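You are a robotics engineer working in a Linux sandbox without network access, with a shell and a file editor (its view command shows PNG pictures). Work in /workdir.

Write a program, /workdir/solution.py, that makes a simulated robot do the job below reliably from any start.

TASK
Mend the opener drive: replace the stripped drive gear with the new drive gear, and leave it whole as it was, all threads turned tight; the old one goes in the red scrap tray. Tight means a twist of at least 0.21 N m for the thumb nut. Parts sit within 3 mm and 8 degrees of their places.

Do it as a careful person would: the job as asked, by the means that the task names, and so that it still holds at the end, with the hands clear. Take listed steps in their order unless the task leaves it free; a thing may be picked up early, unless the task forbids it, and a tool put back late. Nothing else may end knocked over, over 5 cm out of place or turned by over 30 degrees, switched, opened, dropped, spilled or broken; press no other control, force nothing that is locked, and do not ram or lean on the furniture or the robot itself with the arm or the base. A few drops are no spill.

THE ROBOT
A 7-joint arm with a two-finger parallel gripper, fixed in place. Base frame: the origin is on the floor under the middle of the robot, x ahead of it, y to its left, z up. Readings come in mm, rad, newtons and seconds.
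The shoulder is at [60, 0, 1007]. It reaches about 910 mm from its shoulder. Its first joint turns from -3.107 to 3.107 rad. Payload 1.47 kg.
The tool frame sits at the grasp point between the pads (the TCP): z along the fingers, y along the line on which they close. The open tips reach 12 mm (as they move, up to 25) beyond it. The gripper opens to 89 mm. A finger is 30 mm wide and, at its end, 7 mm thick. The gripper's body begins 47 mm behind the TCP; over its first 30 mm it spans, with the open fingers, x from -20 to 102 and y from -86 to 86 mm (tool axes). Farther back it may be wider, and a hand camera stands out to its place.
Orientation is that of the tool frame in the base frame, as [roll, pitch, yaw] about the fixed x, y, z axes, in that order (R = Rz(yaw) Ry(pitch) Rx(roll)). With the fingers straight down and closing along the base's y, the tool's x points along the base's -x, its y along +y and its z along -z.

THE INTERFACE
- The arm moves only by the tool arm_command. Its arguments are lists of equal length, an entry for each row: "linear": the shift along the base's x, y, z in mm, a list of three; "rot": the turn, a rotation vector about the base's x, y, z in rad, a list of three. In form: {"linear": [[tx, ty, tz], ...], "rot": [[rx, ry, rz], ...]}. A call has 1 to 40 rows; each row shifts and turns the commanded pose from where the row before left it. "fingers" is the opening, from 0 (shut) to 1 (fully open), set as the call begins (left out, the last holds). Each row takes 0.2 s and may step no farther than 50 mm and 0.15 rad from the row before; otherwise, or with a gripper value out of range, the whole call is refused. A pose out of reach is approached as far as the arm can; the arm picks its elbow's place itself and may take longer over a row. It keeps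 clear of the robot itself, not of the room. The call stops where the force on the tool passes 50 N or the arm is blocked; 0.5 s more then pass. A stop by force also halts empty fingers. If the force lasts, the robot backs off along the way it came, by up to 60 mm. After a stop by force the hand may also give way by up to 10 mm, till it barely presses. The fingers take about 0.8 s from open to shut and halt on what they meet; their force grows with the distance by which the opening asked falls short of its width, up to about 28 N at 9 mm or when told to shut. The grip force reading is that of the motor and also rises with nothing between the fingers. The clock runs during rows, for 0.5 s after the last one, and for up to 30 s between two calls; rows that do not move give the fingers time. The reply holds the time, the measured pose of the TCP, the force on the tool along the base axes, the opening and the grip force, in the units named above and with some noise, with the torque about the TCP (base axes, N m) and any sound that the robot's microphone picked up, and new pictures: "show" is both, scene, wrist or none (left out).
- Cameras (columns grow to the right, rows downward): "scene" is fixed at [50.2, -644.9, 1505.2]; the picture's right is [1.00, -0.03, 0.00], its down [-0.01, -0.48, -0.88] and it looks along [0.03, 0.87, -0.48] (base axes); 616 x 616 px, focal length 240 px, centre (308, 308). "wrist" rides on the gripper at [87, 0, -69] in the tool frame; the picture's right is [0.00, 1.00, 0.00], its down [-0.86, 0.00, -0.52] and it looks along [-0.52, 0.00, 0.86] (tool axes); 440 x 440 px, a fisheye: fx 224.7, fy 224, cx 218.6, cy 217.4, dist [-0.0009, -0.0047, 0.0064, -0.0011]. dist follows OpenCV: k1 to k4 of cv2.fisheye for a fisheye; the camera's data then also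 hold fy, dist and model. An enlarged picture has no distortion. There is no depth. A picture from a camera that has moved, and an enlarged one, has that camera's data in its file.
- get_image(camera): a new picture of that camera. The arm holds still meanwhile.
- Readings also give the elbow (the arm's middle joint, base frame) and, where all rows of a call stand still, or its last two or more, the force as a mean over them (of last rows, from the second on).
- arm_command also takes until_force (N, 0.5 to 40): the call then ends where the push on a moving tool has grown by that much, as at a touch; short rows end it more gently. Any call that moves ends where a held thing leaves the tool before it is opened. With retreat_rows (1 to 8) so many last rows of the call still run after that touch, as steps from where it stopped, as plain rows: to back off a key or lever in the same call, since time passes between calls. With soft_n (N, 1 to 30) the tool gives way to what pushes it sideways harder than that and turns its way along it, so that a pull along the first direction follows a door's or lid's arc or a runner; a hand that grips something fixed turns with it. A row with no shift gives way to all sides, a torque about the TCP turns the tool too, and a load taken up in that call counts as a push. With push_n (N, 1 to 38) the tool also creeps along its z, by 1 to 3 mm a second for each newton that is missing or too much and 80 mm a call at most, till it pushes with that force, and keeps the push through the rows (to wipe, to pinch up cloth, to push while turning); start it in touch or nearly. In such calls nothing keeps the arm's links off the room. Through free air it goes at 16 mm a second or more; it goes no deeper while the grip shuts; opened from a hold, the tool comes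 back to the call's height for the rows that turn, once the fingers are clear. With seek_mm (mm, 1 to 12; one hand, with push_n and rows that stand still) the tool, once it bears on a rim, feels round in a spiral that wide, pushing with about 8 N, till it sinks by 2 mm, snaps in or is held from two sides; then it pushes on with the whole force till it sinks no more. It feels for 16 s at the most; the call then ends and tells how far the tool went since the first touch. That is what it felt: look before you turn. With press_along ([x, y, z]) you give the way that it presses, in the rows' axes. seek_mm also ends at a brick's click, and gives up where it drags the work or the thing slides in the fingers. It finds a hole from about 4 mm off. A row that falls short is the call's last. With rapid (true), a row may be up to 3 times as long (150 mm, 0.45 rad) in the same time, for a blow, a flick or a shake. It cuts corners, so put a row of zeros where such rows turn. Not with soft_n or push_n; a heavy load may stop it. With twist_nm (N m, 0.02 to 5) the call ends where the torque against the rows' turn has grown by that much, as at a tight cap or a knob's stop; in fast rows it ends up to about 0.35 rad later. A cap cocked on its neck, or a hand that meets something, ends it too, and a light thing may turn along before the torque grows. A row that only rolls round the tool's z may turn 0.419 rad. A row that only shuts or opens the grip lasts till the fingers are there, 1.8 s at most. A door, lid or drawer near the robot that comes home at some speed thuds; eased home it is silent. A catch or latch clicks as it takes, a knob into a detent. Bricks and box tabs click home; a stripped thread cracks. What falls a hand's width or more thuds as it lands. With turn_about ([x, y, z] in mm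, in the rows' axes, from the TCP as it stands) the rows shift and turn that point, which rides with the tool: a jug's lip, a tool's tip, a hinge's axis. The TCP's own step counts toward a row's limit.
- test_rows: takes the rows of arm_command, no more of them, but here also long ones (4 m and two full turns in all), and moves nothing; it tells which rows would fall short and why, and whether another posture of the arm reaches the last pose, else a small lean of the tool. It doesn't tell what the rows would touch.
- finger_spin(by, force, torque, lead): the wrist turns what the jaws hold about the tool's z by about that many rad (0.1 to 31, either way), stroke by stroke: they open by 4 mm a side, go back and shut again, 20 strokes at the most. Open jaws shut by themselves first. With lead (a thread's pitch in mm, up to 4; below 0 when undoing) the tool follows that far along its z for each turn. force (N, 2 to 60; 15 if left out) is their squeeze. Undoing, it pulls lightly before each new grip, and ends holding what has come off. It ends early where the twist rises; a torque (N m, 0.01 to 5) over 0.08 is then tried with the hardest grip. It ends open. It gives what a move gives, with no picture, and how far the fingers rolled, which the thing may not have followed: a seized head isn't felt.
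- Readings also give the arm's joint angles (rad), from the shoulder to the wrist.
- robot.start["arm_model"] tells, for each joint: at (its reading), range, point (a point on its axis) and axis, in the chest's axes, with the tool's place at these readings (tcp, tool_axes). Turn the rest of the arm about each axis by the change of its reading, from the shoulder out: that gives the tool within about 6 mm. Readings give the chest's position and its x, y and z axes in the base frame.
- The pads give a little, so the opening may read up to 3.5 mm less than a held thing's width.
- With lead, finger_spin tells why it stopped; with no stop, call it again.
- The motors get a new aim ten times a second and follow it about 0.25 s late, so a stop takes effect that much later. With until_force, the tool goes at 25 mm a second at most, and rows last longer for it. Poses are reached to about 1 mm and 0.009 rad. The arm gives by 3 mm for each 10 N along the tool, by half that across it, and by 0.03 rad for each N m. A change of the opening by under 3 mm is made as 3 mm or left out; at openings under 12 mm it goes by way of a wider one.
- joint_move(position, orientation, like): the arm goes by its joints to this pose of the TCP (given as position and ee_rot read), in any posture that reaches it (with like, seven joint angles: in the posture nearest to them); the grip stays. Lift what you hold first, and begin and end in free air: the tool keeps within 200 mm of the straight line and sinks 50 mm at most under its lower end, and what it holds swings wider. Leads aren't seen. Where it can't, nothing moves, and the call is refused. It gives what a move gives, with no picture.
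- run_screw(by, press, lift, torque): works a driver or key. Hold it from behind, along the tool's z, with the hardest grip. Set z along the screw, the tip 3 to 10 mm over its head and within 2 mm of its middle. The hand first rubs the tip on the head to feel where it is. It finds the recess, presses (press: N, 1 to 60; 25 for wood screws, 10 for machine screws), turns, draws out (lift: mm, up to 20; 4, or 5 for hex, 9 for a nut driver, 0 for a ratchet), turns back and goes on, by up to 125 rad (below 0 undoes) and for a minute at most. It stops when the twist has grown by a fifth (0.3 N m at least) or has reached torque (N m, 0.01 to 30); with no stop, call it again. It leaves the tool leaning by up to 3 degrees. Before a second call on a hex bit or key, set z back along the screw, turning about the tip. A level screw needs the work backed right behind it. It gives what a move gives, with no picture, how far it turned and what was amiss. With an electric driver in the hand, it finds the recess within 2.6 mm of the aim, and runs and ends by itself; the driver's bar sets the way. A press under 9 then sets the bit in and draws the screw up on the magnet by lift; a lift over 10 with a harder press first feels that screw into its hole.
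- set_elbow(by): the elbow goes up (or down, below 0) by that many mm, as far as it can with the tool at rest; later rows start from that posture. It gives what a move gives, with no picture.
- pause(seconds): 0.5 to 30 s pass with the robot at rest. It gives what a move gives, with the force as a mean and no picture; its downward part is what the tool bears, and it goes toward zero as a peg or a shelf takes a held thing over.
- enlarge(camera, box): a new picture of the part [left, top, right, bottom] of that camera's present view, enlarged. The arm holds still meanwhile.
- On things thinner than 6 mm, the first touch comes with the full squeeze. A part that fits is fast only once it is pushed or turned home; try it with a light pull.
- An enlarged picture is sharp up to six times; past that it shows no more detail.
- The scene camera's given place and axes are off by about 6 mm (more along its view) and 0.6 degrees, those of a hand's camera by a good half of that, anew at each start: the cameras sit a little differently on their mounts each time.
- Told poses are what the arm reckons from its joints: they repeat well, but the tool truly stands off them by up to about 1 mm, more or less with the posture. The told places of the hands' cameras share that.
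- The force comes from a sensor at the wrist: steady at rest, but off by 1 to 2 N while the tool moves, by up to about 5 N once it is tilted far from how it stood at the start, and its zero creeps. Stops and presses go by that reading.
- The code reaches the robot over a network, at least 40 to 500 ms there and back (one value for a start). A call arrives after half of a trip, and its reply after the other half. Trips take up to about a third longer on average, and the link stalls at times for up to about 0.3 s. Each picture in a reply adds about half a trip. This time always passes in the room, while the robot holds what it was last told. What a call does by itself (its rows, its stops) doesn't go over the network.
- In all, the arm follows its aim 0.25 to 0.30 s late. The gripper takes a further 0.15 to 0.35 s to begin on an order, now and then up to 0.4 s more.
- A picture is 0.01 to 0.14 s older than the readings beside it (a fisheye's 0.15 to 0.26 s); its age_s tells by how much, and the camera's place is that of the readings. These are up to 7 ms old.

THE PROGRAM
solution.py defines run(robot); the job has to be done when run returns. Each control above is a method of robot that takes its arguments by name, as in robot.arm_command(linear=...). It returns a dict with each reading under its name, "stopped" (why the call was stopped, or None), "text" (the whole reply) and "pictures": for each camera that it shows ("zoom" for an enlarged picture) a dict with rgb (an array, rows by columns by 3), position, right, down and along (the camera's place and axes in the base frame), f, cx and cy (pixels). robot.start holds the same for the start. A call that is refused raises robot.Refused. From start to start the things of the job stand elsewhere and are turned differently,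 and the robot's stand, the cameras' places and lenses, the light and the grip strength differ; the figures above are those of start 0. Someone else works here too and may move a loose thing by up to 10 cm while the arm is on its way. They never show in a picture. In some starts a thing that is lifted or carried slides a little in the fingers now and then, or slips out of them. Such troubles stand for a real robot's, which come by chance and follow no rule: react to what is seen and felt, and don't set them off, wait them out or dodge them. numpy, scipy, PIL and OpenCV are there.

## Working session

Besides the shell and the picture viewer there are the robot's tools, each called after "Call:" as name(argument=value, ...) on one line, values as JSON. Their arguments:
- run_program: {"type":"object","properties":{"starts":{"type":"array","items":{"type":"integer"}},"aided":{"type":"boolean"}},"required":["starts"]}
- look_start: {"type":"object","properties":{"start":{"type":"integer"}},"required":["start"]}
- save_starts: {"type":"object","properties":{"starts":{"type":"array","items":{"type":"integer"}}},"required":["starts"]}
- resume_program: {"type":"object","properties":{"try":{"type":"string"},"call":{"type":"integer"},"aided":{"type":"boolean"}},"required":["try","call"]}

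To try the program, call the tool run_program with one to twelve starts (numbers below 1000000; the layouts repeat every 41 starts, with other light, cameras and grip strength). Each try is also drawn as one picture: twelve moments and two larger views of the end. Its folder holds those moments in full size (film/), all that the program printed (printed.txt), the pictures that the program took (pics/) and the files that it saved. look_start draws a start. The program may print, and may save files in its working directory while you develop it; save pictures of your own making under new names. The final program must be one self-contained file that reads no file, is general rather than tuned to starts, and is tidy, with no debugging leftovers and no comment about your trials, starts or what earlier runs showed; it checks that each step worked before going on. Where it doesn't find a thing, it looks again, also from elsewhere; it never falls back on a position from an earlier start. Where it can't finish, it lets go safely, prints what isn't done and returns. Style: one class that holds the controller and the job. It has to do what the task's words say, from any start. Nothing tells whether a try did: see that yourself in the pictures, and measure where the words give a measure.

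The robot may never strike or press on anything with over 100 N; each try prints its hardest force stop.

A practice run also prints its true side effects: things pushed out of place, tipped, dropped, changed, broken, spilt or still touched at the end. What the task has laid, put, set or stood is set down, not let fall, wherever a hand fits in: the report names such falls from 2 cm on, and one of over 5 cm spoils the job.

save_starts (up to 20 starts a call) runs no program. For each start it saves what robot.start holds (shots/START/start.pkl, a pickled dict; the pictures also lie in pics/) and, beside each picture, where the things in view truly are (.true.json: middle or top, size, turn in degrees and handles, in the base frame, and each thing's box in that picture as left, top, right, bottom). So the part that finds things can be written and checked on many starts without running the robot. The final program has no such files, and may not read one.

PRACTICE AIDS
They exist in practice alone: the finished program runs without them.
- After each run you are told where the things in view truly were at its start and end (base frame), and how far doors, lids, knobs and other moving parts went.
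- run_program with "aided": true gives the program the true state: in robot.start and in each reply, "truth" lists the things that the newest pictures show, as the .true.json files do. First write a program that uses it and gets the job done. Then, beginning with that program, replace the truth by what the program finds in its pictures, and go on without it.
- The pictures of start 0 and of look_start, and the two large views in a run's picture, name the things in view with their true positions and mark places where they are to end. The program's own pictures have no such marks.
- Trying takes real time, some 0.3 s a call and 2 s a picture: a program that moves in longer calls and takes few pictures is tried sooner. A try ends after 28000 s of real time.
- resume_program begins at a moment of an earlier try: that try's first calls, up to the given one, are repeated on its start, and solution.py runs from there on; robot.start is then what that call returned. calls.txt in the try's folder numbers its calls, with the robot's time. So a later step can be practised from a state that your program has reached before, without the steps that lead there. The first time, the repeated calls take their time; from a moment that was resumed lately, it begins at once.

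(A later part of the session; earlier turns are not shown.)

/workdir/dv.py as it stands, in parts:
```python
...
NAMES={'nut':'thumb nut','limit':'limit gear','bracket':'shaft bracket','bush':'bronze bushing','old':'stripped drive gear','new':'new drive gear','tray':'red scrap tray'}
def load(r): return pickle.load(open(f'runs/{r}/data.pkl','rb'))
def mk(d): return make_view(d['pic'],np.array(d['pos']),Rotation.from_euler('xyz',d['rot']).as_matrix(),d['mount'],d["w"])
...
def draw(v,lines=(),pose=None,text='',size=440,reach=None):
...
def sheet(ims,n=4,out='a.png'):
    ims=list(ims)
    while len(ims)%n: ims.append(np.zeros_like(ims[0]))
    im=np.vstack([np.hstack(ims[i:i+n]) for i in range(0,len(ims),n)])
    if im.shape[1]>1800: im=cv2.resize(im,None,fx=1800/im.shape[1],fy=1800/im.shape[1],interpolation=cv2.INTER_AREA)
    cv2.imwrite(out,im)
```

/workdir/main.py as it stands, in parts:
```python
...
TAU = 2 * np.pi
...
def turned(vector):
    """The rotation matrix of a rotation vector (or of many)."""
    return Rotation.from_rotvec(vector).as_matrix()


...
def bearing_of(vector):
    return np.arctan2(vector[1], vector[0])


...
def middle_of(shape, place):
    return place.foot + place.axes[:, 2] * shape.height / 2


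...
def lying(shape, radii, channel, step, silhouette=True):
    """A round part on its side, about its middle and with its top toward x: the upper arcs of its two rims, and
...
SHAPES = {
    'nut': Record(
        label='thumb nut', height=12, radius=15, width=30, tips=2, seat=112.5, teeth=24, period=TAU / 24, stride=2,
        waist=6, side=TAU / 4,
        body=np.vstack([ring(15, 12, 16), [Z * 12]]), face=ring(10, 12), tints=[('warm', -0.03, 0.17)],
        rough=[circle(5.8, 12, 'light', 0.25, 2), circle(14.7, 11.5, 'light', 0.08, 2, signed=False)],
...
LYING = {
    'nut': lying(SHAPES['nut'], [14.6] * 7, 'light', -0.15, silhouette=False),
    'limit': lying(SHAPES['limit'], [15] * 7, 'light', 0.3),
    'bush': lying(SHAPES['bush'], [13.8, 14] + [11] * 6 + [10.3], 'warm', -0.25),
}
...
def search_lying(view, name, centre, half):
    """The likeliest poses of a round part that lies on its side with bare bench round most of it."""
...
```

```bash
cd /workdir && sed -n 900,1409p main.py
```

```text
    def notice_moves(self):
        """Takes a picture and notes the loose things that it plainly shows elsewhere. Tells whether there are any."""
        view, moves = self.look(), False
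        for name, last in list(self.places.items()):
            if name not in self.mounted and name != 'old':
                found = search(view, SHAPES[name], np.append(last.foot[:2], self.origin[2]), 120)
                if not any(place.score > 0.4 and np.linalg.norm(place.foot - last.foot) < 10 for place in found):
                    moves |= self.confirm(name, found, 0.7)
        return moves

    def on_shaft(self, name):
        """Looks for a part on the shaft, at its seat or higher. Gives its place, or None."""
        shape, seat = SHAPES[name], self.seat(name)
        self.travel(self.origin, tool_axes(self.bearing), fingers=1.0)
        way, tilts = SHAFT_TIP - shape.seat, span(0.1, 0.1)
        view = self.look(seat.foot + Z * (way / 2 + 5), shape.radius + 12 + way / 4)
        tried = grid([0], [0], np.arange(-2, way + 2), tilts, tilts, [0])
        fit = best_fit(view, shape, lambda values: moved(shape, seat, values), tried, [0.4, 0.4, 5, 0.03, 0.03, 0.3],
                       shape.rough + shape.exact[:1])
        return fit if fit.score > PARTIAL_FIT and np.linalg.norm((fit.foot - self.origin)[:2]) < 3 else None

    def measure_hold(self):
        """Measures how the part sits between the fingers. Tells whether it could be made out."""
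        shape, hold = SHAPES[self.held], self.hold
        view = self.look(middle_of(shape, self.held_place()), min(shape.radius + 13, 50))
        under = averted(shape, self.held_place(), view.eye)
        if under:
            shape, hold = UNDERSIDES.get(self.held, shape), upturned(shape, hold)

        def pose_of(values):
            foot, axes = moved(shape, hold, values)
            return view.tcp + foot @ view.tool.T, view.tool @ axes

        tried = grid(span(10, 1), [-hold.foot[1]], np.arange(-4, 11, 2), [0], span(0.42, 0.07), [0])
        slack = [8, 1, 8, 0.02, 0.3, 0.3 if shape.teeth else 0.02]
        fit = best_fit(view, shape, pose_of, tried, slack, shape.rough + shape.exact[:1])
        if fit.score > GOOD_FIT:
            hold = altered(hold, foot=view.tool.T @ (fit.foot - view.tcp), axes=view.tool.T @ fit.axes)
            self.hold = upturned(shape, hold) if under else hold
        return fit.score > GOOD_FIT

    # ------------------------------------------------------------ planning

    def obstacles(self, without, above):
        """Points on the upper sides of all that is known to stand higher than that."""
        bodies = [placed(SHAPES[name].body, place.foot, place.axes)
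                  for name, place in self.places.items() if name != without]
        points = np.vstack(bodies + self.taken + [placed(DRIVE.body, self.origin, turned(Z * self.bearing))])
        return points[points[:, 2] > above + 1.5]

    def awkwardness(self, tcps, heading, tool, width, obstacles):
        """What speaks against each of these poses: little room, reach, the wrist's turn, a camera far to the back."""
        room = hand_clearance(tcps, tool, width + FINGER_PLAY, obstacles)
        back = (tcps + tool[:, 0] * 100 - self.origin) @ level(self.bearing + TAU / 4)
        lifted = tcps * [1, 1, 0] + Z * (self.origin[2] + CLEAR_HEIGHT + 35)
        swing = np.abs(wrist_angle(tcps, heading))
        possible = in_reach(tcps, tool) & in_reach(lifted, tool) & (swing < 2.85)
        if angles_of(tcps[0], tool)[1] < STEEP:
            possible &= (swing > 0.9) & (swing < 1.7) & (np.linalg.norm((tcps - SHOULDER)[:, :2], axis=1) > 450)
        return (np.maximum(10 - room, 0) + 4 * np.maximum(3 - room, 0) + 0.08 * np.maximum(back - 90, 0)
                + 15 * np.maximum(swing - 2.1, 0) + 1000 * ~possible)

    def grasp(self, name, place, heading, lean=0.0, aside=0.0, higher=0.0):
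        """The tool's pose that grips a part, with the fingers clear of its foot (upside down, across its waist),
        or that much aside and higher."""
        shape, up = SHAPES[name], place.axes[:, 2]
        tool = tool_axes(heading, lean)
        if overturned(shape, place):
            if inverted(shape, place):
                middle = place.foot + up * shape.waist - tool[:, 0] * 17 * lean
            else:
                middle = place.foot + up * (shape.tips + 2.5) + tool[:, 0] * 15 * (up @ tool[:, 0])
            tips = middle + tool[:, 2] * min(middle[2] - lowest(shape, place) - 1 - 15 * abs(np.sin(lean)), 7)
        else:
            tool = turned(np.cross(Z, up)) @ tool
            tips = place.foot + up * (shape.tips + 15 * abs(np.sin(lean)))
        return tips + level(heading) * aside + Z * higher - tool[:, 2] * tip_reach(grip_width(shape, place)), tool

    def plan_grasp(self, name):
        """The heading, lean and offsets with which a loose part is best gripped."""
        shape, place = SHAPES[name], self.places[name]
        up, turning = place.axes[:, 2], overturned(shape, place)
        obstacles, options = self.obstacles(name, lowest(shape, place)), []
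        liked_lean = INVERTED_LEAN if inverted(shape, place) else LYING_LEAN * turning
        if turning:
            liked = bearing_of(-up) if up[2] > -0.995 else self.bearing
        else:
            liked = self.bearing if name in ('old', 'new', 'nut') else bearing_of(place.axes[:, 0])
        variants = grid((0, -0.12, 0.12, -0.24, 0.24, -0.35, 0.35), span(10, 5) if up[2] > 0.7 else [0],
                        (0, 6) if turning and up[2] > 0.7 else [0])
        for heading in liked + np.arange(0, TAU, TAU / 2 if name == 'bracket' else TAU / 32):
            askew = abs(level(heading + TAU / 4) @ up) * turning
            if askew > 0.1 and up[2] < 0.7:
                continue
            misses = sum(abs(wrap(heading - missed)) < 0.5 for missed in self.misses)
            dislike = abs(wrap(heading - liked)) + 8 * misses + 20 * askew
            for lean, aside, higher in variants:
                tcp, tool = self.grasp(name, place, heading, lean, aside, higher)
                cost = self.awkwardness(tcp[None], heading, tool, grip_width(shape, place), obstacles)[0]
                cost += dislike + 60 * abs(lean - liked_lean) + 0.5 * abs(aside) + higher
                options.append((cost, heading, lean, aside, higher))
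        if min(options)[0] > 1000:
            raise RuntimeError(f'the {shape.label} lies out of reach')
        return min(options)[1:]

    def hold_pitch(self):
        """The tool's pitch at which the held part is upright."""
        return np.arctan2(-self.hold.axes[0, 2], -self.hold.axes[2, 2])

    def overhang(self, tool):
        """How far the held part or the fingers reach below the TCP with the tool turned that way."""
        part = lowest(SHAPES[self.held], Record(foot=tool @ self.hold.foot, axes=tool @ self.hold.axes))
        return max(-part, 15 * abs(tool[2, 0]) - tip_reach(self.hold.width) * tool[2, 2])

    def carrying(self, point, heading, pitch=None):
        """The tool's pose that stands the held part on a point (or on each of many); upright, or at that pitch."""
        tool = tool_axes(heading, self.hold_pitch() if pitch is None else pitch)
        return point - tool @ self.hold.foot * [1, 1, 0] + Z * self.overhang(tool), tool

    def plan_rest(self):
        """The tool's pitch for setting the held part down, and the tilt at which that will come to rest: upright
        if the hand can turn it so far that it settles that way, else on its side, else upside down. The stripped
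        gear needs no turning over."""
        side, leeway = SHAPES[self.held].side, 0.2 * (self.held != 'old')
        for tilt, slack in ((0.0, 0.75), (side, leeway), (-side, leeway), (TAU / 2, TAU)):
            exact = wrap(self.hold_pitch() + tilt)
            pitch = np.clip(exact, STEEPEST, 0.42)
            if abs(pitch - exact) < slack:
                return pitch, tilt

    def crowding(self, name, feet, heading, obstacles, margin=0):
        """What speaks against a part's standing at each of these places: near neighbours, a long way to the drive."""
        x, y, _ = np.moveaxis(np.abs((obstacles - feet[:, None]) @ turned(Z * heading)), -1, 0)
        gaps = np.maximum(x - 63, y - 18) if name == 'bracket' else np.hypot(x, y) - SHAPES[name].radius
        room, way = gaps.min(1) - margin, np.linalg.norm(feet - self.at(-40, -60, 0), axis=1)
        return 0.5 * np.maximum(26 - room, 0) + 10 * np.maximum(8 - room, 0) + 0.02 * way

    def bench_spots(self, margins):
        """Places on the bench before and beside the drive, well within its edges and by these margins more."""
        u, v = margins
        spots = grid(np.arange(-140, 206 - u, 7), np.arange(-145 + v, 41 - v, 7), [0])
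        return placed(spots, self.origin, turned(Z * self.bearing))

    def plan_spot(self, in_tray):
        """Where, with which heading and at which pitch the held part is best set down."""
        name, width, options = self.held, self.hold.width, []
        pitch, tilt = self.plan_rest()
        margin = 20 if pitch < STEEP else 0
        obstacles = self.obstacles(name, self.origin[2] + TRAY_FLOOR * in_tray)
        if 'bracket' in self.mounted:
            feet = self.bench_spots((45, 0))
            costs = self.crowding('bracket', feet, self.bearing, obstacles) - 0.05 * feet @ level(self.bearing)
            kept = feet[np.argmin(costs)]
            obstacles = np.vstack([obstacles, placed(SHAPES['bracket'].body, kept, turned(Z * self.bearing))])
        for turn in np.arange(-10, 3) * TAU / 16 if pitch < STEEP else (0.0, -TAU / 4, -TAU / 2):
            heading = self.bearing + turn
            if in_tray:
                tray = self.places['tray']
                feet = placed(grid(span(18, 6), span(18, 6), [TRAY_FLOOR]), tray.foot, tray.axes)
            elif name == 'bracket':
                feet = self.bench_spots(45 * np.abs(level(turn)[:2]))
            else:
                feet = self.bench_spots((margin, margin))
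            crowding = self.crowding(name, feet, heading, obstacles, margin)
            feet, crowding = feet[np.argsort(crowding)[:300]], np.sort(crowding)[:300]
            if tilt:
                again = heading + (tilt < 0) * TAU / 2
                tcps = feet + Z * 30 - level(again) * 20
                crowding += self.awkwardness(tcps, again, tool_axes(again, LYING_LEAN), width, obstacles)
            for lean in (0.0, -0.15, -0.3) if in_tray else (0.0,):
                tcps, tool = self.carrying(feet, heading, pitch + lean)
                costs = crowding + self.awkwardness(tcps, heading, tool, width, obstacles)
                costs += 60 * abs(lean) + 2 * abs(turn)
                options.append((costs.min(), feet[np.argmin(costs)], heading, pitch + lean))
        cost, foot, heading, pitch = min(options, key=lambda option: option[0])
        if cost > 1000:
            raise RuntimeError(f'there is no place within reach for the {SHAPES[name].label}')
        return foot, heading, pitch

    def fitting_heading(self):
        """The heading, easy for the wrist, at which the held part is turned as it was on the drive."""
        if self.held == 'nut':
            return heading_for(self.origin, -WRIST_SWING)
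        period, lead = SHAPES[self.held].period, NUT_DRAG * (self.held == 'limit')
        heading = self.bearing + lead - bearing_of((self.carrying(self.origin, 0.0)[1] @ self.hold.axes)[:, 0])
        headings = heading + period * np.array(sorted(range(-8, 9), key=abs))
        return headings[np.argmax(np.abs(wrist_angle(self.origin, headings)) < 2.1)]

    # ------------------------------------------------------------ handling

    def take_hold(self, name):
        """Notes that the part is now in the hand, where the jaws have centred and squared it."""
        shape, place = SHAPES[name], self.places.pop(name)
        self.mounted.discard(name)
        up = self.tool.T @ place.axes[:, 2]
        axes = turned(np.cross(Y, up) * np.arcsin(up[1]) / np.hypot(up[0], up[2])) @ self.tool.T @ place.axes
        foot = self.tool.T @ (middle_of(shape, place) - self.tcp) * [1, 0, 1] - axes[:, 2] * shape.height / 2
        self.held, self.hold = name, Record(foot=foot, axes=axes, width=grip_width(shape, place))

    def held_place(self):
        return Record(foot=self.tcp + self.tool @ self.hold.foot, axes=self.tool @ self.hold.axes)

    def held_height(self):
        return self.held_place().foot[2] - self.origin[2]

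    def release(self):
        self.places[self.held] = self.held_place()
        self.open_jaws(self.hold.width + FINGER_PLAY)
        self.rise(step=20)

    def approach(self, name):
        """Brings the open hand over a loose part and measures it from there. Gives the grasp, or None."""
        for _ in range(3):
            last, (heading, *variant) = self.places[name], self.plan_grasp(name)
            tcp, tool = self.grasp(name, last, heading, *variant)
            self.travel(tcp, tool, fingers=(grip_width(SHAPES[name], last) + FINGER_PLAY) / FULL_OPENING)
            self.go(tcp + Z * 50, tool, step=20)
            place = self.inspect(name, last)
            if place is None:
                self.misses.append(heading)
                break
            self.note(name, place)
            up = place.axes[:, 2]
            if up @ last.axes[:, 2] > 0.97 and overturned(SHAPES[name], place) == overturned(SHAPES[name], last):
                if name == 'bracket' or abs(up[2]) < 0.7:
                    heading += wrap(bearing_of(place.axes[:, 0] if name == 'bracket' else up) - heading, TAU / 2)
                return heading, *variant
        return None

    def pick(self, name):
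        """Grips a part, on the shaft or wherever it was just seen, and lifts it. Tells whether it is in the hand."""
        loose = name not in self.mounted
        if name == 'nut' and not loose:
            return self.unscrew()
        grasp = self.approach(name) if loose else [bearing_of(self.places[name].axes[:, 0])]
        if grasp is None:
            return False
        tcp, tool = self.grasp(name, self.places[name], *grasp)
        width = grip_width(SHAPES[name], self.places[name])
        if not loose:
            self.travel(tcp, tool, fingers=(width + FINGER_PLAY) / FULL_OPENING)
        if self.go(tcp, tool, step=5, until_force=8) and self.tcp[2] > tcp[2] + 2.5 or not self.close_jaws(width):
            self.misses.append(grasp[0])
            return False
        self.misses = []
        self.take_hold(name)
        self.rise(step=6)
        return True

    def set_down(self, in_tray=False):
        """Sets the held part on a free spot of the bench, or in the tray. Tells whether it is left upright."""
        name, shape = self.held, SHAPES[self.held]
        foot, heading, pitch = self.plan_spot(in_tray)
        for _ in range(6):
            self.travel(*self.carrying(foot, heading, max(pitch, STEEP)))
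            if not self.notice_moves():
                if pitch < STEEP:
                    self.travel(*self.carrying(foot, heading, pitch))
                self.go(*self.carrying(foot + Z * 50, heading, pitch), step=15)
                touched = self.go(*self.carrying(foot + Z * 12, heading, pitch), step=5, until_force=6)
                if (touched or self.feel(-20, 3, step=1.5)) and self.tcp[2] - self.overhang(self.tool) < foot[2] + 7:
                    _, tilt = self.plan_rest()
                    rest = resting(shape, foot, tool_axes(heading, self.hold_pitch() + tilt) @ self.hold.axes)
                    self.release()
                    self.places[name] = rest
                    if pitch < STEEP:
                        self.travel(self.aim, tool_axes(self.heading))
                    return not tilt
                self.taken.append(foot + slab(40, 40, 40))
            foot, heading, pitch = self.plan_spot(in_tray)
        raise RuntimeError(f'no free place was found for the {shape.label}')

    def slide_on(self, seat):
        """Slides the held part down the shaft to that height, easing it where it binds. Tells whether it got there."""
        free = self.force
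        for attempt in range(9):
            self.feel(seat - 3 - self.held_height(), 10 + attempt)
            if self.held_height() > seat + 1.4:
                self.measure_hold()
            if self.held_height() < seat + 1.4:
                return True
            if self.held_height() > SHAFT_TIP - 0.5:
                return False
            self.shift(Z * 2.5)
            push = (self.force - free) * [1, 1, 0]
            on_pin = self.held == 'new' and self.held_height() < seat + 11
            if np.linalg.norm(push) > 1.5:
                self.shift(0.7 * push / np.linalg.norm(push))
            elif not on_pin:
                self.shift(level(2.4 * attempt) * (0.8 + 0.1 * attempt))
            if on_pin:
                self.swing(0.08 * attempt * (-1) ** attempt)
        return False

    def line_up(self):
        """Brings the held part just over the shaft's tip. Tells whether it sits well enough in the hand for that."""
        hover = self.at(0, 0, CLEAR_HEIGHT)
        self.travel(*self.carrying(hover, self.fitting_heading()))
        if not self.measure_hold() or abs(self.hold_pitch()) > 0.2:
            return False
        self.go(*self.carrying(hover - Z * 5, self.fitting_heading()), step=8)
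        for _ in range(2):
            error = (self.origin - self.held_place().foot) * [1, 1, 0]
            if np.abs(error).max() > 0.6:
                self.shift(error * (np.abs(error) > 0.6))
        return True

    def put_on(self):
        """Puts the held part on the shaft. Tells whether it is seated, the nut whether it is tight."""
        name, shape = self.held, SHAPES[self.held]
        for _ in range(3):
            if not self.line_up():
                break
            if self.start_nut() if name == 'nut' else self.slide_on(shape.seat):
                tight = self.screw_on() if name == 'nut' else self.release()
                self.mounted.add(name)
                place = self.on_shaft(name)
                seated = place is None or place.foot[2] < self.seat(name).foot[2] + 2.2
                self.places[name] = self.seat(name) if seated else place
                return seated and (tight or name != 'nut')
            self.rise(step=6)
            if abs(self.hold_pitch()) > 0.2:
                break
        self.set_down()
        return False

    def comes_off(self, idle):
        """Pulls lightly at the held nut, from a hand that is already 1.3 mm up. Tells whether it is off the thread."""
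        self.shift(Z * 1.5, wait=2)
        if self.force[2] - idle[2] > -2.5 and not self.feel(6, 6):
            return True
        self.shift(-Z * 1.5)
        return False

    def start_nut(self):
        """Sets the held nut on the shaft's tip and gives it a first stroke. Tells whether it has caught the thread."""
        shape, idle = SHAPES['nut'], self.force
        if not self.slide_on(shape.seat + THREAD_LENGTH):
            return False
        if self.held_height() < shape.seat + THREAD_LENGTH - 1.5 and not self.feel(-3, 6):
            self.hold = upturned(shape, self.hold)  # only the right way up does it meet the thread
            return False
        self.shift(Z * (self.tcp[2] - 1.2 - self.aim[2]))
        self.swing(self.wrist - WRIST_SWING, -2 * WRIST_SWING * THREAD_PITCH / TAU, twist_nm=0.13)
        self.shift(Z * (self.tcp[2] + 1.3 - self.aim[2]))
        return not self.comes_off(idle)

    def regrip_nut(self, height, wrist):
        """Opens, turns the wrist to that angle and grips the nut, whose foot is at that height, squarely."""
        shape = SHAPES['nut']
        self.open_jaws(shape.width + FINGER_PLAY)
        self.roll(self.wrist - wrist, step=0.4)
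        self.settle()
        place = Record(foot=self.at(0, 0, height), axes=np.eye(3))
        touched = self.go(*self.grasp('nut', place, angles_of(self.aim, self.aim_tool)[0]), step=6, until_force=8)
        idle = self.reply
        if touched or not self.close_jaws(shape.width):
            raise InterruptedError
        return idle

    def unscrew(self):
        """Turns the nut off, stroke by stroke under a light pull, and lifts it. Tells whether it came off."""
        shape = SHAPES['nut']
        height = self.places['nut'].foot[2] - self.origin[2]
        self.travel(self.origin, tool_axes(heading_for(self.origin, WRIST_SWING)), fingers=1.0)
        for _ in range(18):
            idle = self.regrip_nut(height, WRIST_SWING)
            self.places['nut'] = Record(foot=self.at(0, 0, height), axes=np.eye(3))
            self.take_hold('nut')
            self.shift(Z * 1.3)
            angle = self.wrist + WRIST_SWING
            self.roll(angle, angle * THREAD_PITCH / TAU)
            height = min(height + angle * THREAD_PITCH / TAU, shape.seat + THREAD_LENGTH + 0.5)
            if self.comes_off(idle['force']):
                self.rise(step=5)
                return True
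            self.shift(-Z * 1.3)
        self.mounted.add('nut')
        self.release()
        return False

    def screw_on(self):
        """Runs the started nut down and tightens it. Tells whether it became tight."""
        shape, tight = SHAPES['nut'], False
        height = shape.seat + THREAD_LENGTH - 2 * WRIST_SWING * THREAD_PITCH / TAU
        for _ in range(18):
            idle = self.regrip_nut(height, -WRIST_SWING)
            self.shift(-Z * 1.2)
            start, angle = self.heading, self.wrist - WRIST_SWING
            stopped = self.roll(angle, angle * THREAD_PITCH / TAU, step=0.2, twist_nm=0.13)
            height = max(height - (start - self.heading) * THREAD_PITCH / TAU, shape.seat)
            if stopped and self.tighten(idle['torque'][2]):
                tight = True
                break
            self.shift(Z * 1.2)
        self.open_jaws(shape.width + FINGER_PLAY)
        self.rise()
        return tight

    def tighten(self, zero):
        """Turns on in small steps, reading the twist at rest. Tells whether it got high enough."""
        twists = []
        while len(twists) < 20 and self.wrist < WRIST_SWING + 0.6:
            self.roll(-0.03, wait=2)
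            twists.append(self.reply['torque'][2] - zero)
            if twists[-1] > TWIST_AIM:
                return True
        return np.sum(np.array(twists) > TWIST_ENOUGH) >= 2

    def recover(self, name):
        """Finds a part that has left the fingers: on the shaft, or wherever it fell."""
        if self.held:
            self.places[name] = self.held_place()
        near_shaft = np.linalg.norm((self.tcp - self.origin)[:2]) < 25
        self.open_jaws(SHAPES[name].width + FINGER_PLAY)
        self.pause(2.0)
        self.mounted.discard(name)
        self.places.setdefault(name, self.seat(name))
        place = self.on_shaft(name) if near_shaft else None
        if place is None:
            self.locate(name, fallen=True)
        else:
            self.places[name] = place
            self.mounted.add(name)

    # ------------------------------------------------------------ the job

    def on_bench(self, name):
        place = self.places[name]
        return abs(place.foot[2] - self.origin[2]) < 3 and tilt_of(place.axes) < 0.06

    def scrap(self):
        """Stands the held gear in the tray. Tells whether it is then seen to be in it."""
        self.set_down(in_tray=True)
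        self.locate('tray')
        tray = self.places['tray']
        if not self.sight('old', tray.foot, 90):
            self.locate('old')
        return np.abs((self.places['old'].foot - tray.foot) @ tray.axes)[:2].max() < 40

    def bring(self, name, deliver):
        """Picks a part, rights it if need be, and delivers it or else parks it on the bench. Tries again where
        that fails or the part slips."""
        known = False
        for _ in range(12):
            try:
                if name not in self.mounted and not known:
                    self.locate(name, fallen=True)
                known = False
                if not self.pick(name):
                    if name in self.mounted:
                        raise InterruptedError
                    continue
                self.measure_hold()
                if deliver and (name == 'old' or abs(self.hold_pitch()) < 0.2):
                    if deliver():
                        return
                elif not self.set_down():
                    known = True
                elif not deliver:
                    return
            except InterruptedError:
                self.recover(name)
                known = True
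                if not deliver and self.on_bench(name):
                    return
        raise RuntimeError(f'the {SHAPES[name].label} could not be brought to its place')

    def steps(self):
        """The job, as (what it is, what does it, its arguments)."""
        label = {name: shape.label for name, shape in SHAPES.items()}
        return [('find the drive', self.find_drive, ()),
                *((f'find the {label[name]}', self.locate, (name,)) for name in ('new', 'tray')),
                *((f'take off the {label[name]}', self.bring, (name, None)) for name in STACK[:-1]),
                ('look at the scrap tray', self.locate, ('tray',)),
                ('scrap the stripped gear', self.bring, ('old', self.scrap)),
                *((f'fit the {label[name]}', self.bring, (name, self.put_on)) for name in ('new', *STACK[-2::-1]))]

    def withdraw(self):
        """Sets down what is still held and takes the open hand clear."""
        try:
            if self.held:
                self.set_down()
        except (RuntimeError, InterruptedError):
            if self.held and self.reply['grip_width'] > 10:
                self.feel(-max(self.held_height(), 0) - 5, 4, step=4)
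            self.open_jaws(FULL_OPENING)
        if self.places:
            self.travel(self.at(0, -90, SURVEY_HEIGHT), tool_axes(self.bearing), fingers=1.0)

    def mend(self):
        steps = self.steps()
        try:
            while steps:
                _, action, arguments = steps[0]
                action(*arguments)
                steps.pop(0)
        except (RuntimeError, ValueError, self.robot.Refused) as trouble:
            print(f'Stopped: {trouble}. Not done: {", ".join(step[0] for step in steps)}.')
        else:
            print('The drive is mended and the stripped gear is in the scrap tray.')
        try:
            self.withdraw()
        except (RuntimeError, InterruptedError, self.robot.Refused):
            print('The hand could not be taken all the way clear.')


def run(robot):
    Mechanic(robot).mend()
```

```bash
cd /workdir && cat h_gear.py; cat mk.sh; cat dv.py | head -60; ls runs/040_start138 runs/040_start138/pics | head -60; tail -5 runs/040_start138/calls.txt
```

```text
def _rest(m, tilt):
    m.plan_rest = lambda: (float(np.clip(wrap(m.hold_pitch() + tilt), STEEPEST, 0.42)), tilt)
    aw = m.awkwardness
    m.awkwardness = lambda tcps, h, tool, w, o: aw(tcps, h, tool, w, o) if tilt > 0 or abs(tool[2, 0] + np.sin(LYING_LEAN)) > 1e-6 else aw(tcps, h + np.pi, tool_axes(h + np.pi, LYING_LEAN), w, o)
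    try: m.set_down()
    finally: del m.plan_rest, m.awkwardness


def _grab(m, name, middle, heading, lean):
    tool = tool_axes(heading, lean)
    tcp = middle + tool[:, 2] * (4 - tip_reach(68))
    m.travel(tcp, tool, fingers=80 / 89); m.go(tcp + Z * 50, tool, step=20); m.go(tcp, tool, step=5, until_force=8)
    m.send([0 * Z], [0 * Z], fingers=0.0)
    if m.reply['grip_width'] < 40: raise InterruptedError
    m.take_hold(name); m.hold.width = 68; m.rise(step=6)

def _turn_over(m, name):
    _log('HOOK turn over', name)
    shape = SHAPES[name]
    try:
        m.locate(name); place = m.places[name]
        obstacles = m.obstacles(name, m.origin[2])
        def cost(h):
            tool = tool_axes(h, 0.35)
            return m.awkwardness((place.foot + Z * 12 - tool[:, 2] * 15)[None], h, tool, 68, obstacles)[0]
        h = min((m.bearing - k * TAU / 16 for k in range(-2, 11)), key=cost)
        _grab(m, name, place.foot + Z * 12 - tool_axes(h, 0.35)[:, 0] * 2, h, 0.35)
        _rest(m, -shape.side)
        place = m.places[name]; up = place.axes[:, 2]
        _log('HOOK lying', _f(place))
        _grab(m, name, place.foot + up * 11, bearing_of(up), 0.12)
        m.plan_rest = lambda: (STEEPEST, TAU / 2)
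        foot, h, p = m.plan_spot(False); del m.plan_rest
        m.travel(*m.carrying(foot, h, STEEP)); m.travel(*m.carrying(foot, h, p)); m.go(*m.carrying(foot + Z * 50, h, p), step=15)
        m.look()
        m.go(*m.carrying(foot + Z * 3, h, p), step=5, until_force=4)
        m.look()
        m.release(); m.travel(m.aim, tool_axes(m.heading))
    except InterruptedError:
        _log('HOOK slip'); m.recover(name)
    p = m.places[name]
    m.places[name] = Record(foot=np.append(p.foot[:2], m.origin[2] + 100), axes=np.eye(3))
    _log('HOOK turned', name)

def HOOK(m):
    s = m.steps()
    m.steps = lambda: s[:3] + [('x', _turn_over, (m, 'new')), ('y', m.bring, ('new', None)), ('z', m.locate, ('new',))]
#!/bin/sh
cd /workdir; cat main.py dbg.py $1 > solution.py; python -m py_compile solution.py && echo ok
import pickle,time,re,sys
from main import *
import main
np.set_printoptions(precision=2,suppress=True,linewidth=200)
NAMES={'nut':'thumb nut','limit':'limit gear','bracket':'shaft bracket','bush':'bronze bushing','old':'stripped drive gear','new':'new drive gear','tray':'red scrap tray'}
def load(r): return pickle.load(open(f'runs/{r}/data.pkl','rb'))
def mk(d): return make_view(d['pic'],np.array(d['pos']),Rotation.from_euler('xyz',d['rot']).as_matrix(),d['mount'],d["w"])
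def truepose(d,name):
    t=d['truth'][NAMES[name]]
    return Record(foot=np.array(t['centre'])-Z*SHAPES[name].height/2,axes=turned(Z*np.radians(t['yaw'])),tilt=t['tilt'])
def mech(d):
    m=Mechanic.__new__(Mechanic); m.reply={'position':d['pos'],'ee_rot':d['rot'],'grip_width':d['w']}
    m.mount,m.origin,m.bearing,m.held,m.hold,m.places,m.mounted=d['mount'],d['origin'],d['bearing'],d['held'],d['hold'],dict(d['places']),set(d['mounted'])
    m.look=lambda *a,**k: mk(d); m.travel=lambda *a,**k: None; m.taken=[]
    return m
def draw(v,lines=(),pose=None,text='',size=440,reach=None):
    im=v.lens['rgb'][:,:,::-1].copy(); m=np.isnan(v.channels['light']); im[m]=im[m]*0.6+np.array([0,60,0])
    k=size/im.shape[0]; im=cv2.resize(im,(size,size))
    def dot(q,c):
        q=(q+0.5)*k-0.5
        if abs(q).max()<5000: cv2.circle(im,(int(q[0]*16),int(q[1]*16)),16,c,-1,cv2.LINE_AA,4)
    for l in lines:
        for q in project(v,placed_outline(v,l,*pose)[0]): dot(q,(0,0,255))
        if reach:
            e=find_edges(v,l,*pose,reach); r=misfits([e],*pose)
            for q,x in zip(e.pixels,r): dot(q,(0,255,0) if abs(x)<0.3 else (0,255,255))
    cv2.putText(im,text,(4,14),0,0.45,(0,255,255),1); return im
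def sheet(ims,n=4,out='a.png'):
    ims=list(ims)
    while len(ims)%n: ims.append(np.zeros_like(ims[0]))
    im=np.vstack([np.hstack(ims[i:i+n]) for i in range(0,len(ims),n)])
    if im.shape[1]>1800: im=cv2.resize(im,None,fx=1800/im.shape[1],fy=1800/im.shape[1],interpolation=cv2.INTER_AREA)
    cv2.imwrite(out,im)
runs/040_start138:
calls.txt
data.pkl
film
film.png
log.txt
pics
printed.txt
solution.py

runs/040_start138/pics:
000_scene.json
000_scene.png
000_wrist.json
000_wrist.png
004_wrist.json
004_wrist.png
007_zoom.json
007_zoom.png
011_zoom.json
011_zoom.png
014_zoom.json
014_zoom.png
018_zoom.json
018_zoom.png
022_zoom.json
022_zoom.png
027_zoom.json
027_zoom.png
030_zoom.json
030_zoom.png
034_zoom.json
034_zoom.png
038_zoom.json
038_zoom.png
041_zoom.json
041_zoom.png
046_wrist.json
046_wrist.png
047_zoom.json
047_zoom.png
052_wrist.json
052_wrist.png
057_zoom.json
057_zoom.png
058_zoom.json
058_zoom.png
071_wrist.json
071_wrist.png
100_wrist.json
100_wrist.png
104_wrist.json
104_wrist.png
111_zoom.json
111_zoom.png
112_zoom.json
112_zoom.png
117_zoom.json
117_zoom.png
123_zoom.json
186 284.6 s enlarge
187 285.2 s enlarge
188 285.9 s enlarge
189 286.6 s enlarge
190 289.4 s arm_command
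```

```bash
cd /workdir && cat dbg.py | head -80; python - <<'E'
from dv import *
for r in ('040_start138','040_start141'):
    D=load(r); print(type(D), len(D))
    for i,d in enumerate(D):
        t=d['truth'].get(NAMES['new'])
        if t and t['tilt']>80 and t['tilt']<100: print(i,d.get('call'),d.get('what'),d.get('name'),d['held'],np.round(d['pos']),t['centre'],t['tilt'],t['yaw'],d['pic'].get('model'))
E
```

```text
# ======== practice-only logging (never part of the final program) ========
import pickle as _pk, time as _tm, traceback as _tb
np.set_printoptions(precision=2, suppress=True, linewidth=220)
_N = {'nut':'thumb nut','limit':'limit gear','bracket':'shaft bracket','bush':'bronze bushing','old':'stripped drive gear','new':'new drive gear','tray':'red scrap tray'}
_D, _T, _stack = [], {}, []
def _f(v):
    if isinstance(v, Record) and hasattr(v, 'foot'):
        return 'P(%s yaw %.1f tilt %.1f sc %.2f)' % (v.foot, np.degrees(bearing_of(v.axes[:, 0])), np.degrees(tilt_of(v.axes)), getattr(v, 'score', -1))
    if isinstance(v, Record): return 'view%d' % getattr(v, 'k', -1)
    if isinstance(v, (tuple, list)): return '(' + ', '.join(_f(x) for x in v) + ')'
    if isinstance(v, np.ndarray): return str(v) if v.size < 7 else 'M'
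    if isinstance(v, float): return '%.2f' % v
    if isinstance(v, dict): return 'dict'
    if callable(v): return v.__name__
    return str(v)
def _true(name):
    t = _T.get(_N[name])
    if not t: return None
    return t
_L = []
def _log(*a): _L.append('  ' * len(_stack) + ' '.join(str(x) for x in a))
class _Robot:
    def __init__(s, r):
        s.r, s.start, s.Refused, s.n, s.t = r, r.start, r.Refused, 0, 0
        s.note(r.start)
    def note(s, r):
        s.t = r.get('time_s', s.t)
        for t in r.get('truth') or []: _T[t['name']] = t
    def __getattr__(s, k):
        def f(**kw):
            s.n += 1
            r = getattr(s.r, k)(**kw); s.note(r)
            if k == 'set_elbow': _log('. elbow', r['position'], r['joint angles'])
            if k in ('arm_command', 'joint_move'):
                tot = np.sum(kw['linear'], 0) if 'linear' in kw else kw['position']
                ex = {a: b for a, b in kw.items() if a not in ('linear', 'rot', 'position', 'orientation', 'like')}
                _log('.', s.n, 't%.0f' % s.t, np.array(tot), np.sum(kw.get('rot', [[0]]), 0), _f(tuple(ex.items())), '->', r['position'], 'F', r['force'], 'T', r['torque'][2], 'w', r['grip_width'], 'q7', r['joint angles'][6], 'q3', r['joint angles'][2], ('J %s' % r['joint angles'] if abs(abs(r['ee_rot'][0]) - 3.14) + abs(r['ee_rot'][1]) > 0.5 else ''), (r['stopped'] or '')[:90], [x for x in r['text'].split('\n') if x.split(':')[0] not in ('time_s','position','ee_rot','force','mean force','torque','grip_width','finger_force','joint angles','elbow','chest position','chest axes',"joints allow a turn about the tool's z of") and not x.startswith('stopped')] or '')
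            return r
        return f
def _wrap(name):
    g = getattr(Mechanic, name)
    def f(self, *a, **kw):
        _log('>', name, _f(a), kw or '', 't%.0f' % self.robot.t, 'call', self.robot.n); _stack.append(name); c = _tm.process_time()
        try: r = g(self, *a, **kw)
        except BaseException as e:
            _stack.pop(); _log('<', name, 'RAISED', repr(e)); raise
        _stack.pop(); ex = ''
        part = a[0] if a and isinstance(a[0], str) else self.held
        if name in ('inspect', 'on_shaft', 'measure_hold', 'sight') and part and _true(part):
            t = _true(part); p = self.held_place() if name == 'measure_hold' else self.places.get(part) if name == 'sight' else r
            if p is not None:
                ex = 'ERR %s yaw %.1f tilt %.1f vs %s' % (p.foot + p.axes[:, 2] * SHAPES[part].height / 2 - t['centre'], np.degrees(wrap(bearing_of(p.axes[:, 0]) - np.radians(t['yaw']), SHAPES[part].period)), np.degrees(tilt_of(p.axes)), t['tilt'])
            else: ex = 'TRUE %s tilt %s' % (t['centre'], t['tilt'])
        if name == 'measure_hold': ex += ' hold ' + _f(self.hold) + ' pitch %.3f' % self.hold_pitch()
        if name == 'calibrate': ex = 'mount %s %s origin %s %.2f' % (self.mount[:3], self.mount[3:] * 1000, self.origin, np.degrees(self.bearing)) + (' TRUE %s %s' % (_true('bracket')['centre'], _true('bracket')['yaw']) if _true('bracket') else '')
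        _log('<', name, _f(r), ex, 'cpu %.1f' % (_tm.process_time() - c))
        return r
    f.__name__ = name
    setattr(Mechanic, name, f)
for _n in 'sight_lying approach plan_rest find_drive drive_in calibrate inspect sight locate notice_moves on_shaft measure_hold plan_grasp plan_spot pick set_down slide_on put_on unscrew screw_on tighten recover scrap bring withdraw'.split():
    if hasattr(Mechanic, _n): _wrap(_n)
_look = Mechanic.look
def _look2(self, *a, **kw):
    v = _look(self, *a, **kw); v.k = len(_D)
    _D.append(dict(tag='%d_%s_%s' % (v.k, _stack[-1] if _stack else '', self.held or ''), pic=v.lens, pos=self.reply['position'], rot=self.reply['ee_rot'], w=self.reply['grip_width'], truth=dict(_T), stack=list(_stack), mount=self.mount, origin=self.origin, bearing=self.bearing, held=self.held, hold=self.hold, places=dict(self.places), mounted=set(self.mounted)))
    _log('* view', v.k); return v
Mechanic.look = _look2
_best, _search = best_fit, search
def best_fit(*a):
    r = _best(*a); _log('~ fit', _f(r)); return r
def search(*a):
    r = _search(*a); _log('~ search', getattr(a[1], 'label', 'drive'), _f(r)); return r
def run(robot):
    r = _Robot(robot); m = Mechanic(r)
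    try:
        if 'HOOK' in globals(): HOOK(m)
        m.mend()
    except Exception: _tb.print_exc(); print(_tb.format_exc())
<class 'list'> 75
25 None None None None [534.  76. 841.] [525.0, 65.0, 774.0] 90 155.0 None
26 None None None None [518.  34. 903.] [525.0, 65.0, 774.0] 90 155.0 None
27 None None None None [518.  34. 903.] [525.0, 65.0, 774.0] 90 155.0 None
28 None None None None [518.  34. 903.] [525.0, 65.0, 774.0] 90 155.0 None
29 None None None None [ 590. -140. 1006.] [525.0, 65.0, 774.0] 90 155.0 fisheye
30 None None None None [ 590. -140. 1006.] [525.0, 65.0, 774.0] 90 155.0 None
31 None None None None [ 590. -140. 1006.] [525.0, 65.0, 774.0] 90 155.0 None
32 None None None None [ 590. -140. 1006.] [525.0, 65.0, 774.0] 90 155.0 None
33 None None None None [ 590. -140. 1006.] [525.0, 65.0, 774.0] 90 155.0 None
34 None None None None [ 590. -140. 1006.] [525.0, 65.0, 774.0] 90 155.0 None
35 None None None None [ 590.  -39. 1006.] [525.0, 65.0, 774.0] 90 155.0 fisheye
36 None None None None [ 590.  -39. 1006.] [525.0, 65.0, 774.0] 90 155.0 None
37 None None None None [ 590.  -39. 1006.] [525.0, 65.0, 774.0] 90 155.0 None
38 None None None None [ 590.  -39. 1006.] [525.0, 65.0, 774.0] 90 155.0 None
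39 None None None None [ 590.  -39. 1006.] [525.0, 65.0, 774.0] 90 155.0 None
40 None None None None [ 590.  -39. 1006.] [525.0, 65.0, 774.0] 90 155.0 None
41 None None None None [ 580.  101. 1006.] [525.0, 65.0, 774.0] 90 155.0 fisheye
42 None None None None [ 580.  101. 1006.] [525.0, 65.0, 774.0] 90 155.0 None
43 None None None None [ 580.  101. 1006.] [525.0, 65.0, 774.0] 90 155.0 None
44 None None None None [ 580.  101. 1006.] [525.0, 65.0, 774.0] 90 155.0 None
45 None None None None [ 580.  101. 1006.] [525.0, 65.0, 774.0] 90 155.0 None
46 None None None None [ 580.  101. 1006.] [525.0, 65.0, 774.0] 90 155.0 None
47 None None None None [ 680.  -40. 1006.] [525.0, 65.0, 774.0] 90 155.0 fisheye
48 None None None None [ 680.  -40. 1006.] [525.0, 65.0, 774.0] 90 155.0 None
49 None None None None [ 680.  -40. 1006.] [525.0, 65.0, 774.0] 90 155.0 None
50 None None None None [ 680.  -40. 1006.] [525.0, 65.0, 774.0] 90 155.0 None
51 None None None None [ 680.  -40. 1006.] [525.0, 65.0, 774.0] 90 155.0 None
52 None None None None [ 680.  -40. 1006.] [525.0, 65.0, 774.0] 90 155.0 None
53 None None None None [ 670. -179. 1006.] [525.0, 65.0, 774.0] 90 155.0 fisheye
54 None None None None [ 670. -179. 1006.] [525.0, 65.0, 774.0] 90 155.0 None
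55 None None None None [ 670. -179. 1006.] [525.0, 65.0, 774.0] 90 155.0 None
56 None None None None [ 670. -179. 1006.] [525.0, 65.0, 774.0] 90 155.0 None
57 None None None None [ 670. -179. 1006.] [525.0, 65.0, 774.0] 90 155.0 None
58 None None None None [ 670. -179. 1006.] [525.0, 65.0, 774.0] 90 155.0 None
59 None None None None [ 519.   60. 1007.] [525.0, 65.0, 774.0] 90 155.0 fisheye
60 None None None None [ 519.   60. 1007.] [525.0, 65.0, 774.0] 90 155.0 None
61 None None None None [ 519.   60. 1007.] [525.0, 65.0, 774.0] 90 155.0 None
62 None None None None [ 519.   60. 1007.] [525.0, 65.0, 774.0] 90 155.0 None
63 None None None None [ 540. -219. 1006.] [525.0, 65.0, 774.0] 90 155.0 fisheye
64 None None None None [ 540. -219. 1006.] [525.0, 65.0, 774.0] 90 155.0 None
65 None None None None [ 540. -219. 1006.] [525.0, 65.0, 774.0] 90 155.0 None
66 None None None None [ 540. -219. 1006.] [525.0, 65.0, 774.0] 90 155.0 None
67 None None None None [ 540. -219. 1006.] [525.0, 65.0, 774.0] 90 155.0 None
68 None None None None [ 540. -219. 1006.] [525.0, 65.0, 774.0] 90 155.0 None
69 None None None None [ 649.  161. 1006.] [525.0, 65.0, 774.0] 90 155.0 fisheye
70 None None None None [ 649.  161. 1006.] [525.0, 65.0, 774.0] 90 155.0 None
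71 None None None None [ 649.  161. 1006.] [525.0, 65.0, 774.0] 90 155.0 None
72 None None None None [ 649.  161. 1006.] [525.0, 65.0, 774.0] 90 155.0 None
73 None None None None [ 649.  161. 1006.] [525.0, 65.0, 774.0] 90 155.0 None
74 None None None None [ 649.  161. 1006.] [525.0, 65.0, 774.0] 90 155.0 None
<class 'list'> 46
26 None None None None [ 630. -106.  844.] [623.0, -109.0, 774.0] 90 -45.0 None
27 None None None None [ 602. -133.  904.] [623.0, -109.0, 774.0] 90 -45.0 None
28 None None None None [ 540.  -39. 1005.] [623.0, -109.0, 774.0] 90 -45.0 fisheye
29 None None None None [ 540.  -39. 1005.] [623.0, -109.0, 774.0] 90 -45.0 None
30 None None None None [ 540.  -39. 1005.] [623.0, -109.0, 774.0] 90 -45.0 None
31 None None None None [ 540.   61. 1005.] [623.0, -109.0, 774.0] 90 -45.0 fisheye
32 None None None None [ 529.  201. 1005.] [623.0, -109.0, 774.0] 90 -45.0 fisheye
33 None None None None [ 629.   62. 1005.] [623.0, -109.0, 774.0] 90 -45.0 fisheye
34 None None None None [ 620.  -78. 1005.] [623.0, -109.0, 774.0] 90 -45.0 fisheye
35 None None None None [ 620.  -78. 1005.] [623.0, -109.0, 774.0] 90 -45.0 None
36 None None None None [ 620.  -78. 1005.] [623.0, -109.0, 774.0] 90 -45.0 None
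37 None None None None [ 620.  -78. 1005.] [623.0, -109.0, 774.0] 90 -45.0 None
38 None None None None [ 620.  -78. 1005.] [623.0, -109.0, 774.0] 90 -45.0 None
39 None None None None [ 469.  161. 1004.] [623.0, -109.0, 774.0] 90 -45.0 fisheye
40 None None None None [ 469.  161. 1004.] [623.0, -109.0, 774.0] 90 -45.0 None
41 None None None None [ 469.  161. 1004.] [623.0, -109.0, 774.0] 90 -45.0 None
42 None None None None [ 490. -120. 1006.] [623.0, -109.0, 774.0] 90 -45.0 fisheye
43 None None None None [ 490. -120. 1006.] [623.0, -109.0, 774.0] 90 -45.0 None
44 None None None None [ 599.  261. 1005.] [623.0, -109.0, 774.0] 90 -45.0 fisheye
45 None None None None [ 599.  261. 1005.] [623.0, -109.0, 774.0] 90 -45.0 None
```

```bash
cd /workdir && cat > z1.py <<'E'
from dv import *
ims=[]
for r,ks in (('040_start138',(22,23,24,25,26,29,35,59)),('040_start141',(26,27,28,34))):
    D=load(r)
    for k in ks:
        ims.append(draw(mk(D[k]),text=D[k]['tag']))
sheet(ims)
E
python z1.py
```

```text
(no output)
```

View /workdir/a.png

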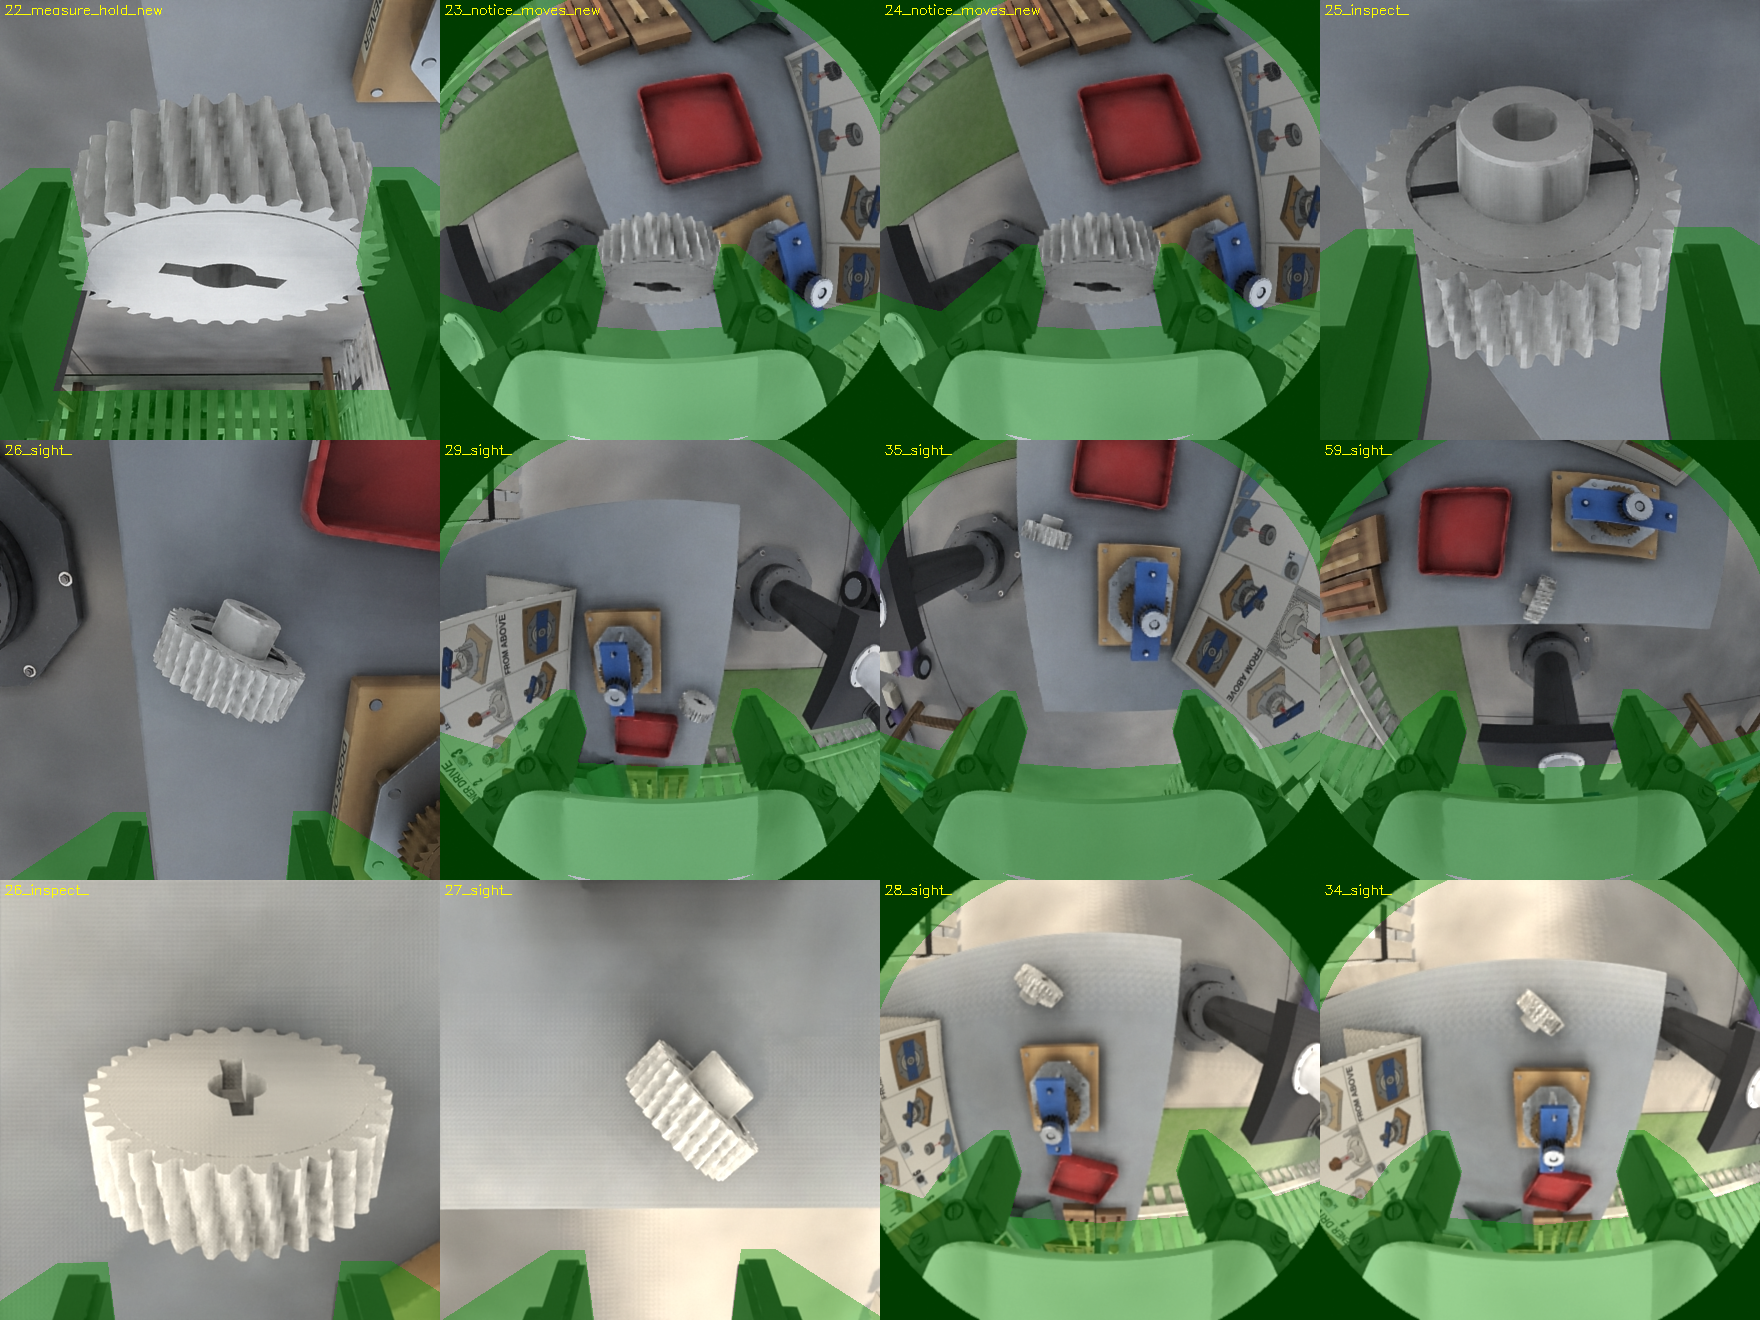

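```bash
cd /workdir && cat > z2.py <<'E'
from dv import *
LYING['new']=lying(SHAPES['new'],[33]*5+[14]*3,'light',-0.15)
ims=[]
for r,ks in (('040_start138',(25,26,29,35,41,59)),('040_start141',(26,27,28,31,34,42))):
    D=load(r)
    for k in ks:
        d=D[k]; v=mk(d); t=d['truth'][NAMES['new']]
        c=np.append(t['centre'][:2],d['origin'][2])
        half=200 if d['pic'].get('model') else 110 if 'sight' in d['tag'] else 12
        t0=time.time()
        f=search_lying(v,'new',c+[5,5,0],half)
        print(r,k,half,t['yaw'],[(np.round(middle_of(SHAPES['new'],p)-t['centre']),round(np.degrees(bearing_of(p.axes[:,2]))),round(float(p.score),2)) for p in f],round(time.time()-t0,1))
        if f:
            p=f[0]; ims.append(draw(v,LYING['new'].rough,(middle_of(SHAPES['new'],p),p.axes@turned(-Y*TAU/4)),text=d['tag']))
        else: ims.append(draw(v))
sheet(ims)
E
python z2.py
```

```text
040_start138 25 12 155.0 [] 0.2
040_start138 26 110 155.0 [(array([2., 0., 1.]), 75, 0.58), (array([-38.,   2.,   1.]), 15, 0.33)] 0.3
040_start138 29 200 155.0 [(array([ 98., -72.,   1.]), 180, 0.48), (array([138., -30.,   1.]), -75, 0.45), (array([ 110., -165.,    1.]), 90, 0.39)] 1.2
040_start138 35 200 155.0 [(array([  98., -140.,    1.]), 0, 0.44)] 1.3
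040_start138 41 200 155.0 [(array([ 165., -125.,    1.]), 75, 0.5), (array([  98., -148.,    1.]), 0, 0.42)] 1.5
040_start138 59 200 155.0 [] 1.5
040_start141 26 12 -45.0 [] 0.2
040_start141 27 110 -45.0 [(array([ 0.,  0., -0.]), 45, 0.54), (array([-18., -30.,  -0.]), 135, 0.2), (array([15., 32., -0.]), 0, 0.16)] 0.3
040_start141 28 200 -45.0 [(array([ 0.,  0., -0.]), 45, 0.66), (array([-10., 108.,  -0.]), 90, 0.34)] 1.4
040_start141 31 200 -45.0 [(array([  8., 125.,  -0.]), 0, 0.52), (array([-52., 140.,  -0.]), 180, 0.42), (array([192.,  50.,  -0.]), -150, 0.24), (array([-68., 180.,  -0.]), 180, 0.23)] 1.4
040_start141 34 200 -45.0 [(array([-2.,  0., -0.]), 45, 0.71), (array([-150.,  -62.,   -0.]), -75, 0.35), (array([-35., 112.,  -0.]), 90, 0.31), (array([  2., 115.,  -0.]), 105, 0.28)] 1.6
040_start141 42 200 -45.0 [(array([-2.,  2., -0.]), 45, 0.57), (array([102., -80.,  -0.]), -120, 0.29)] 1.6
```

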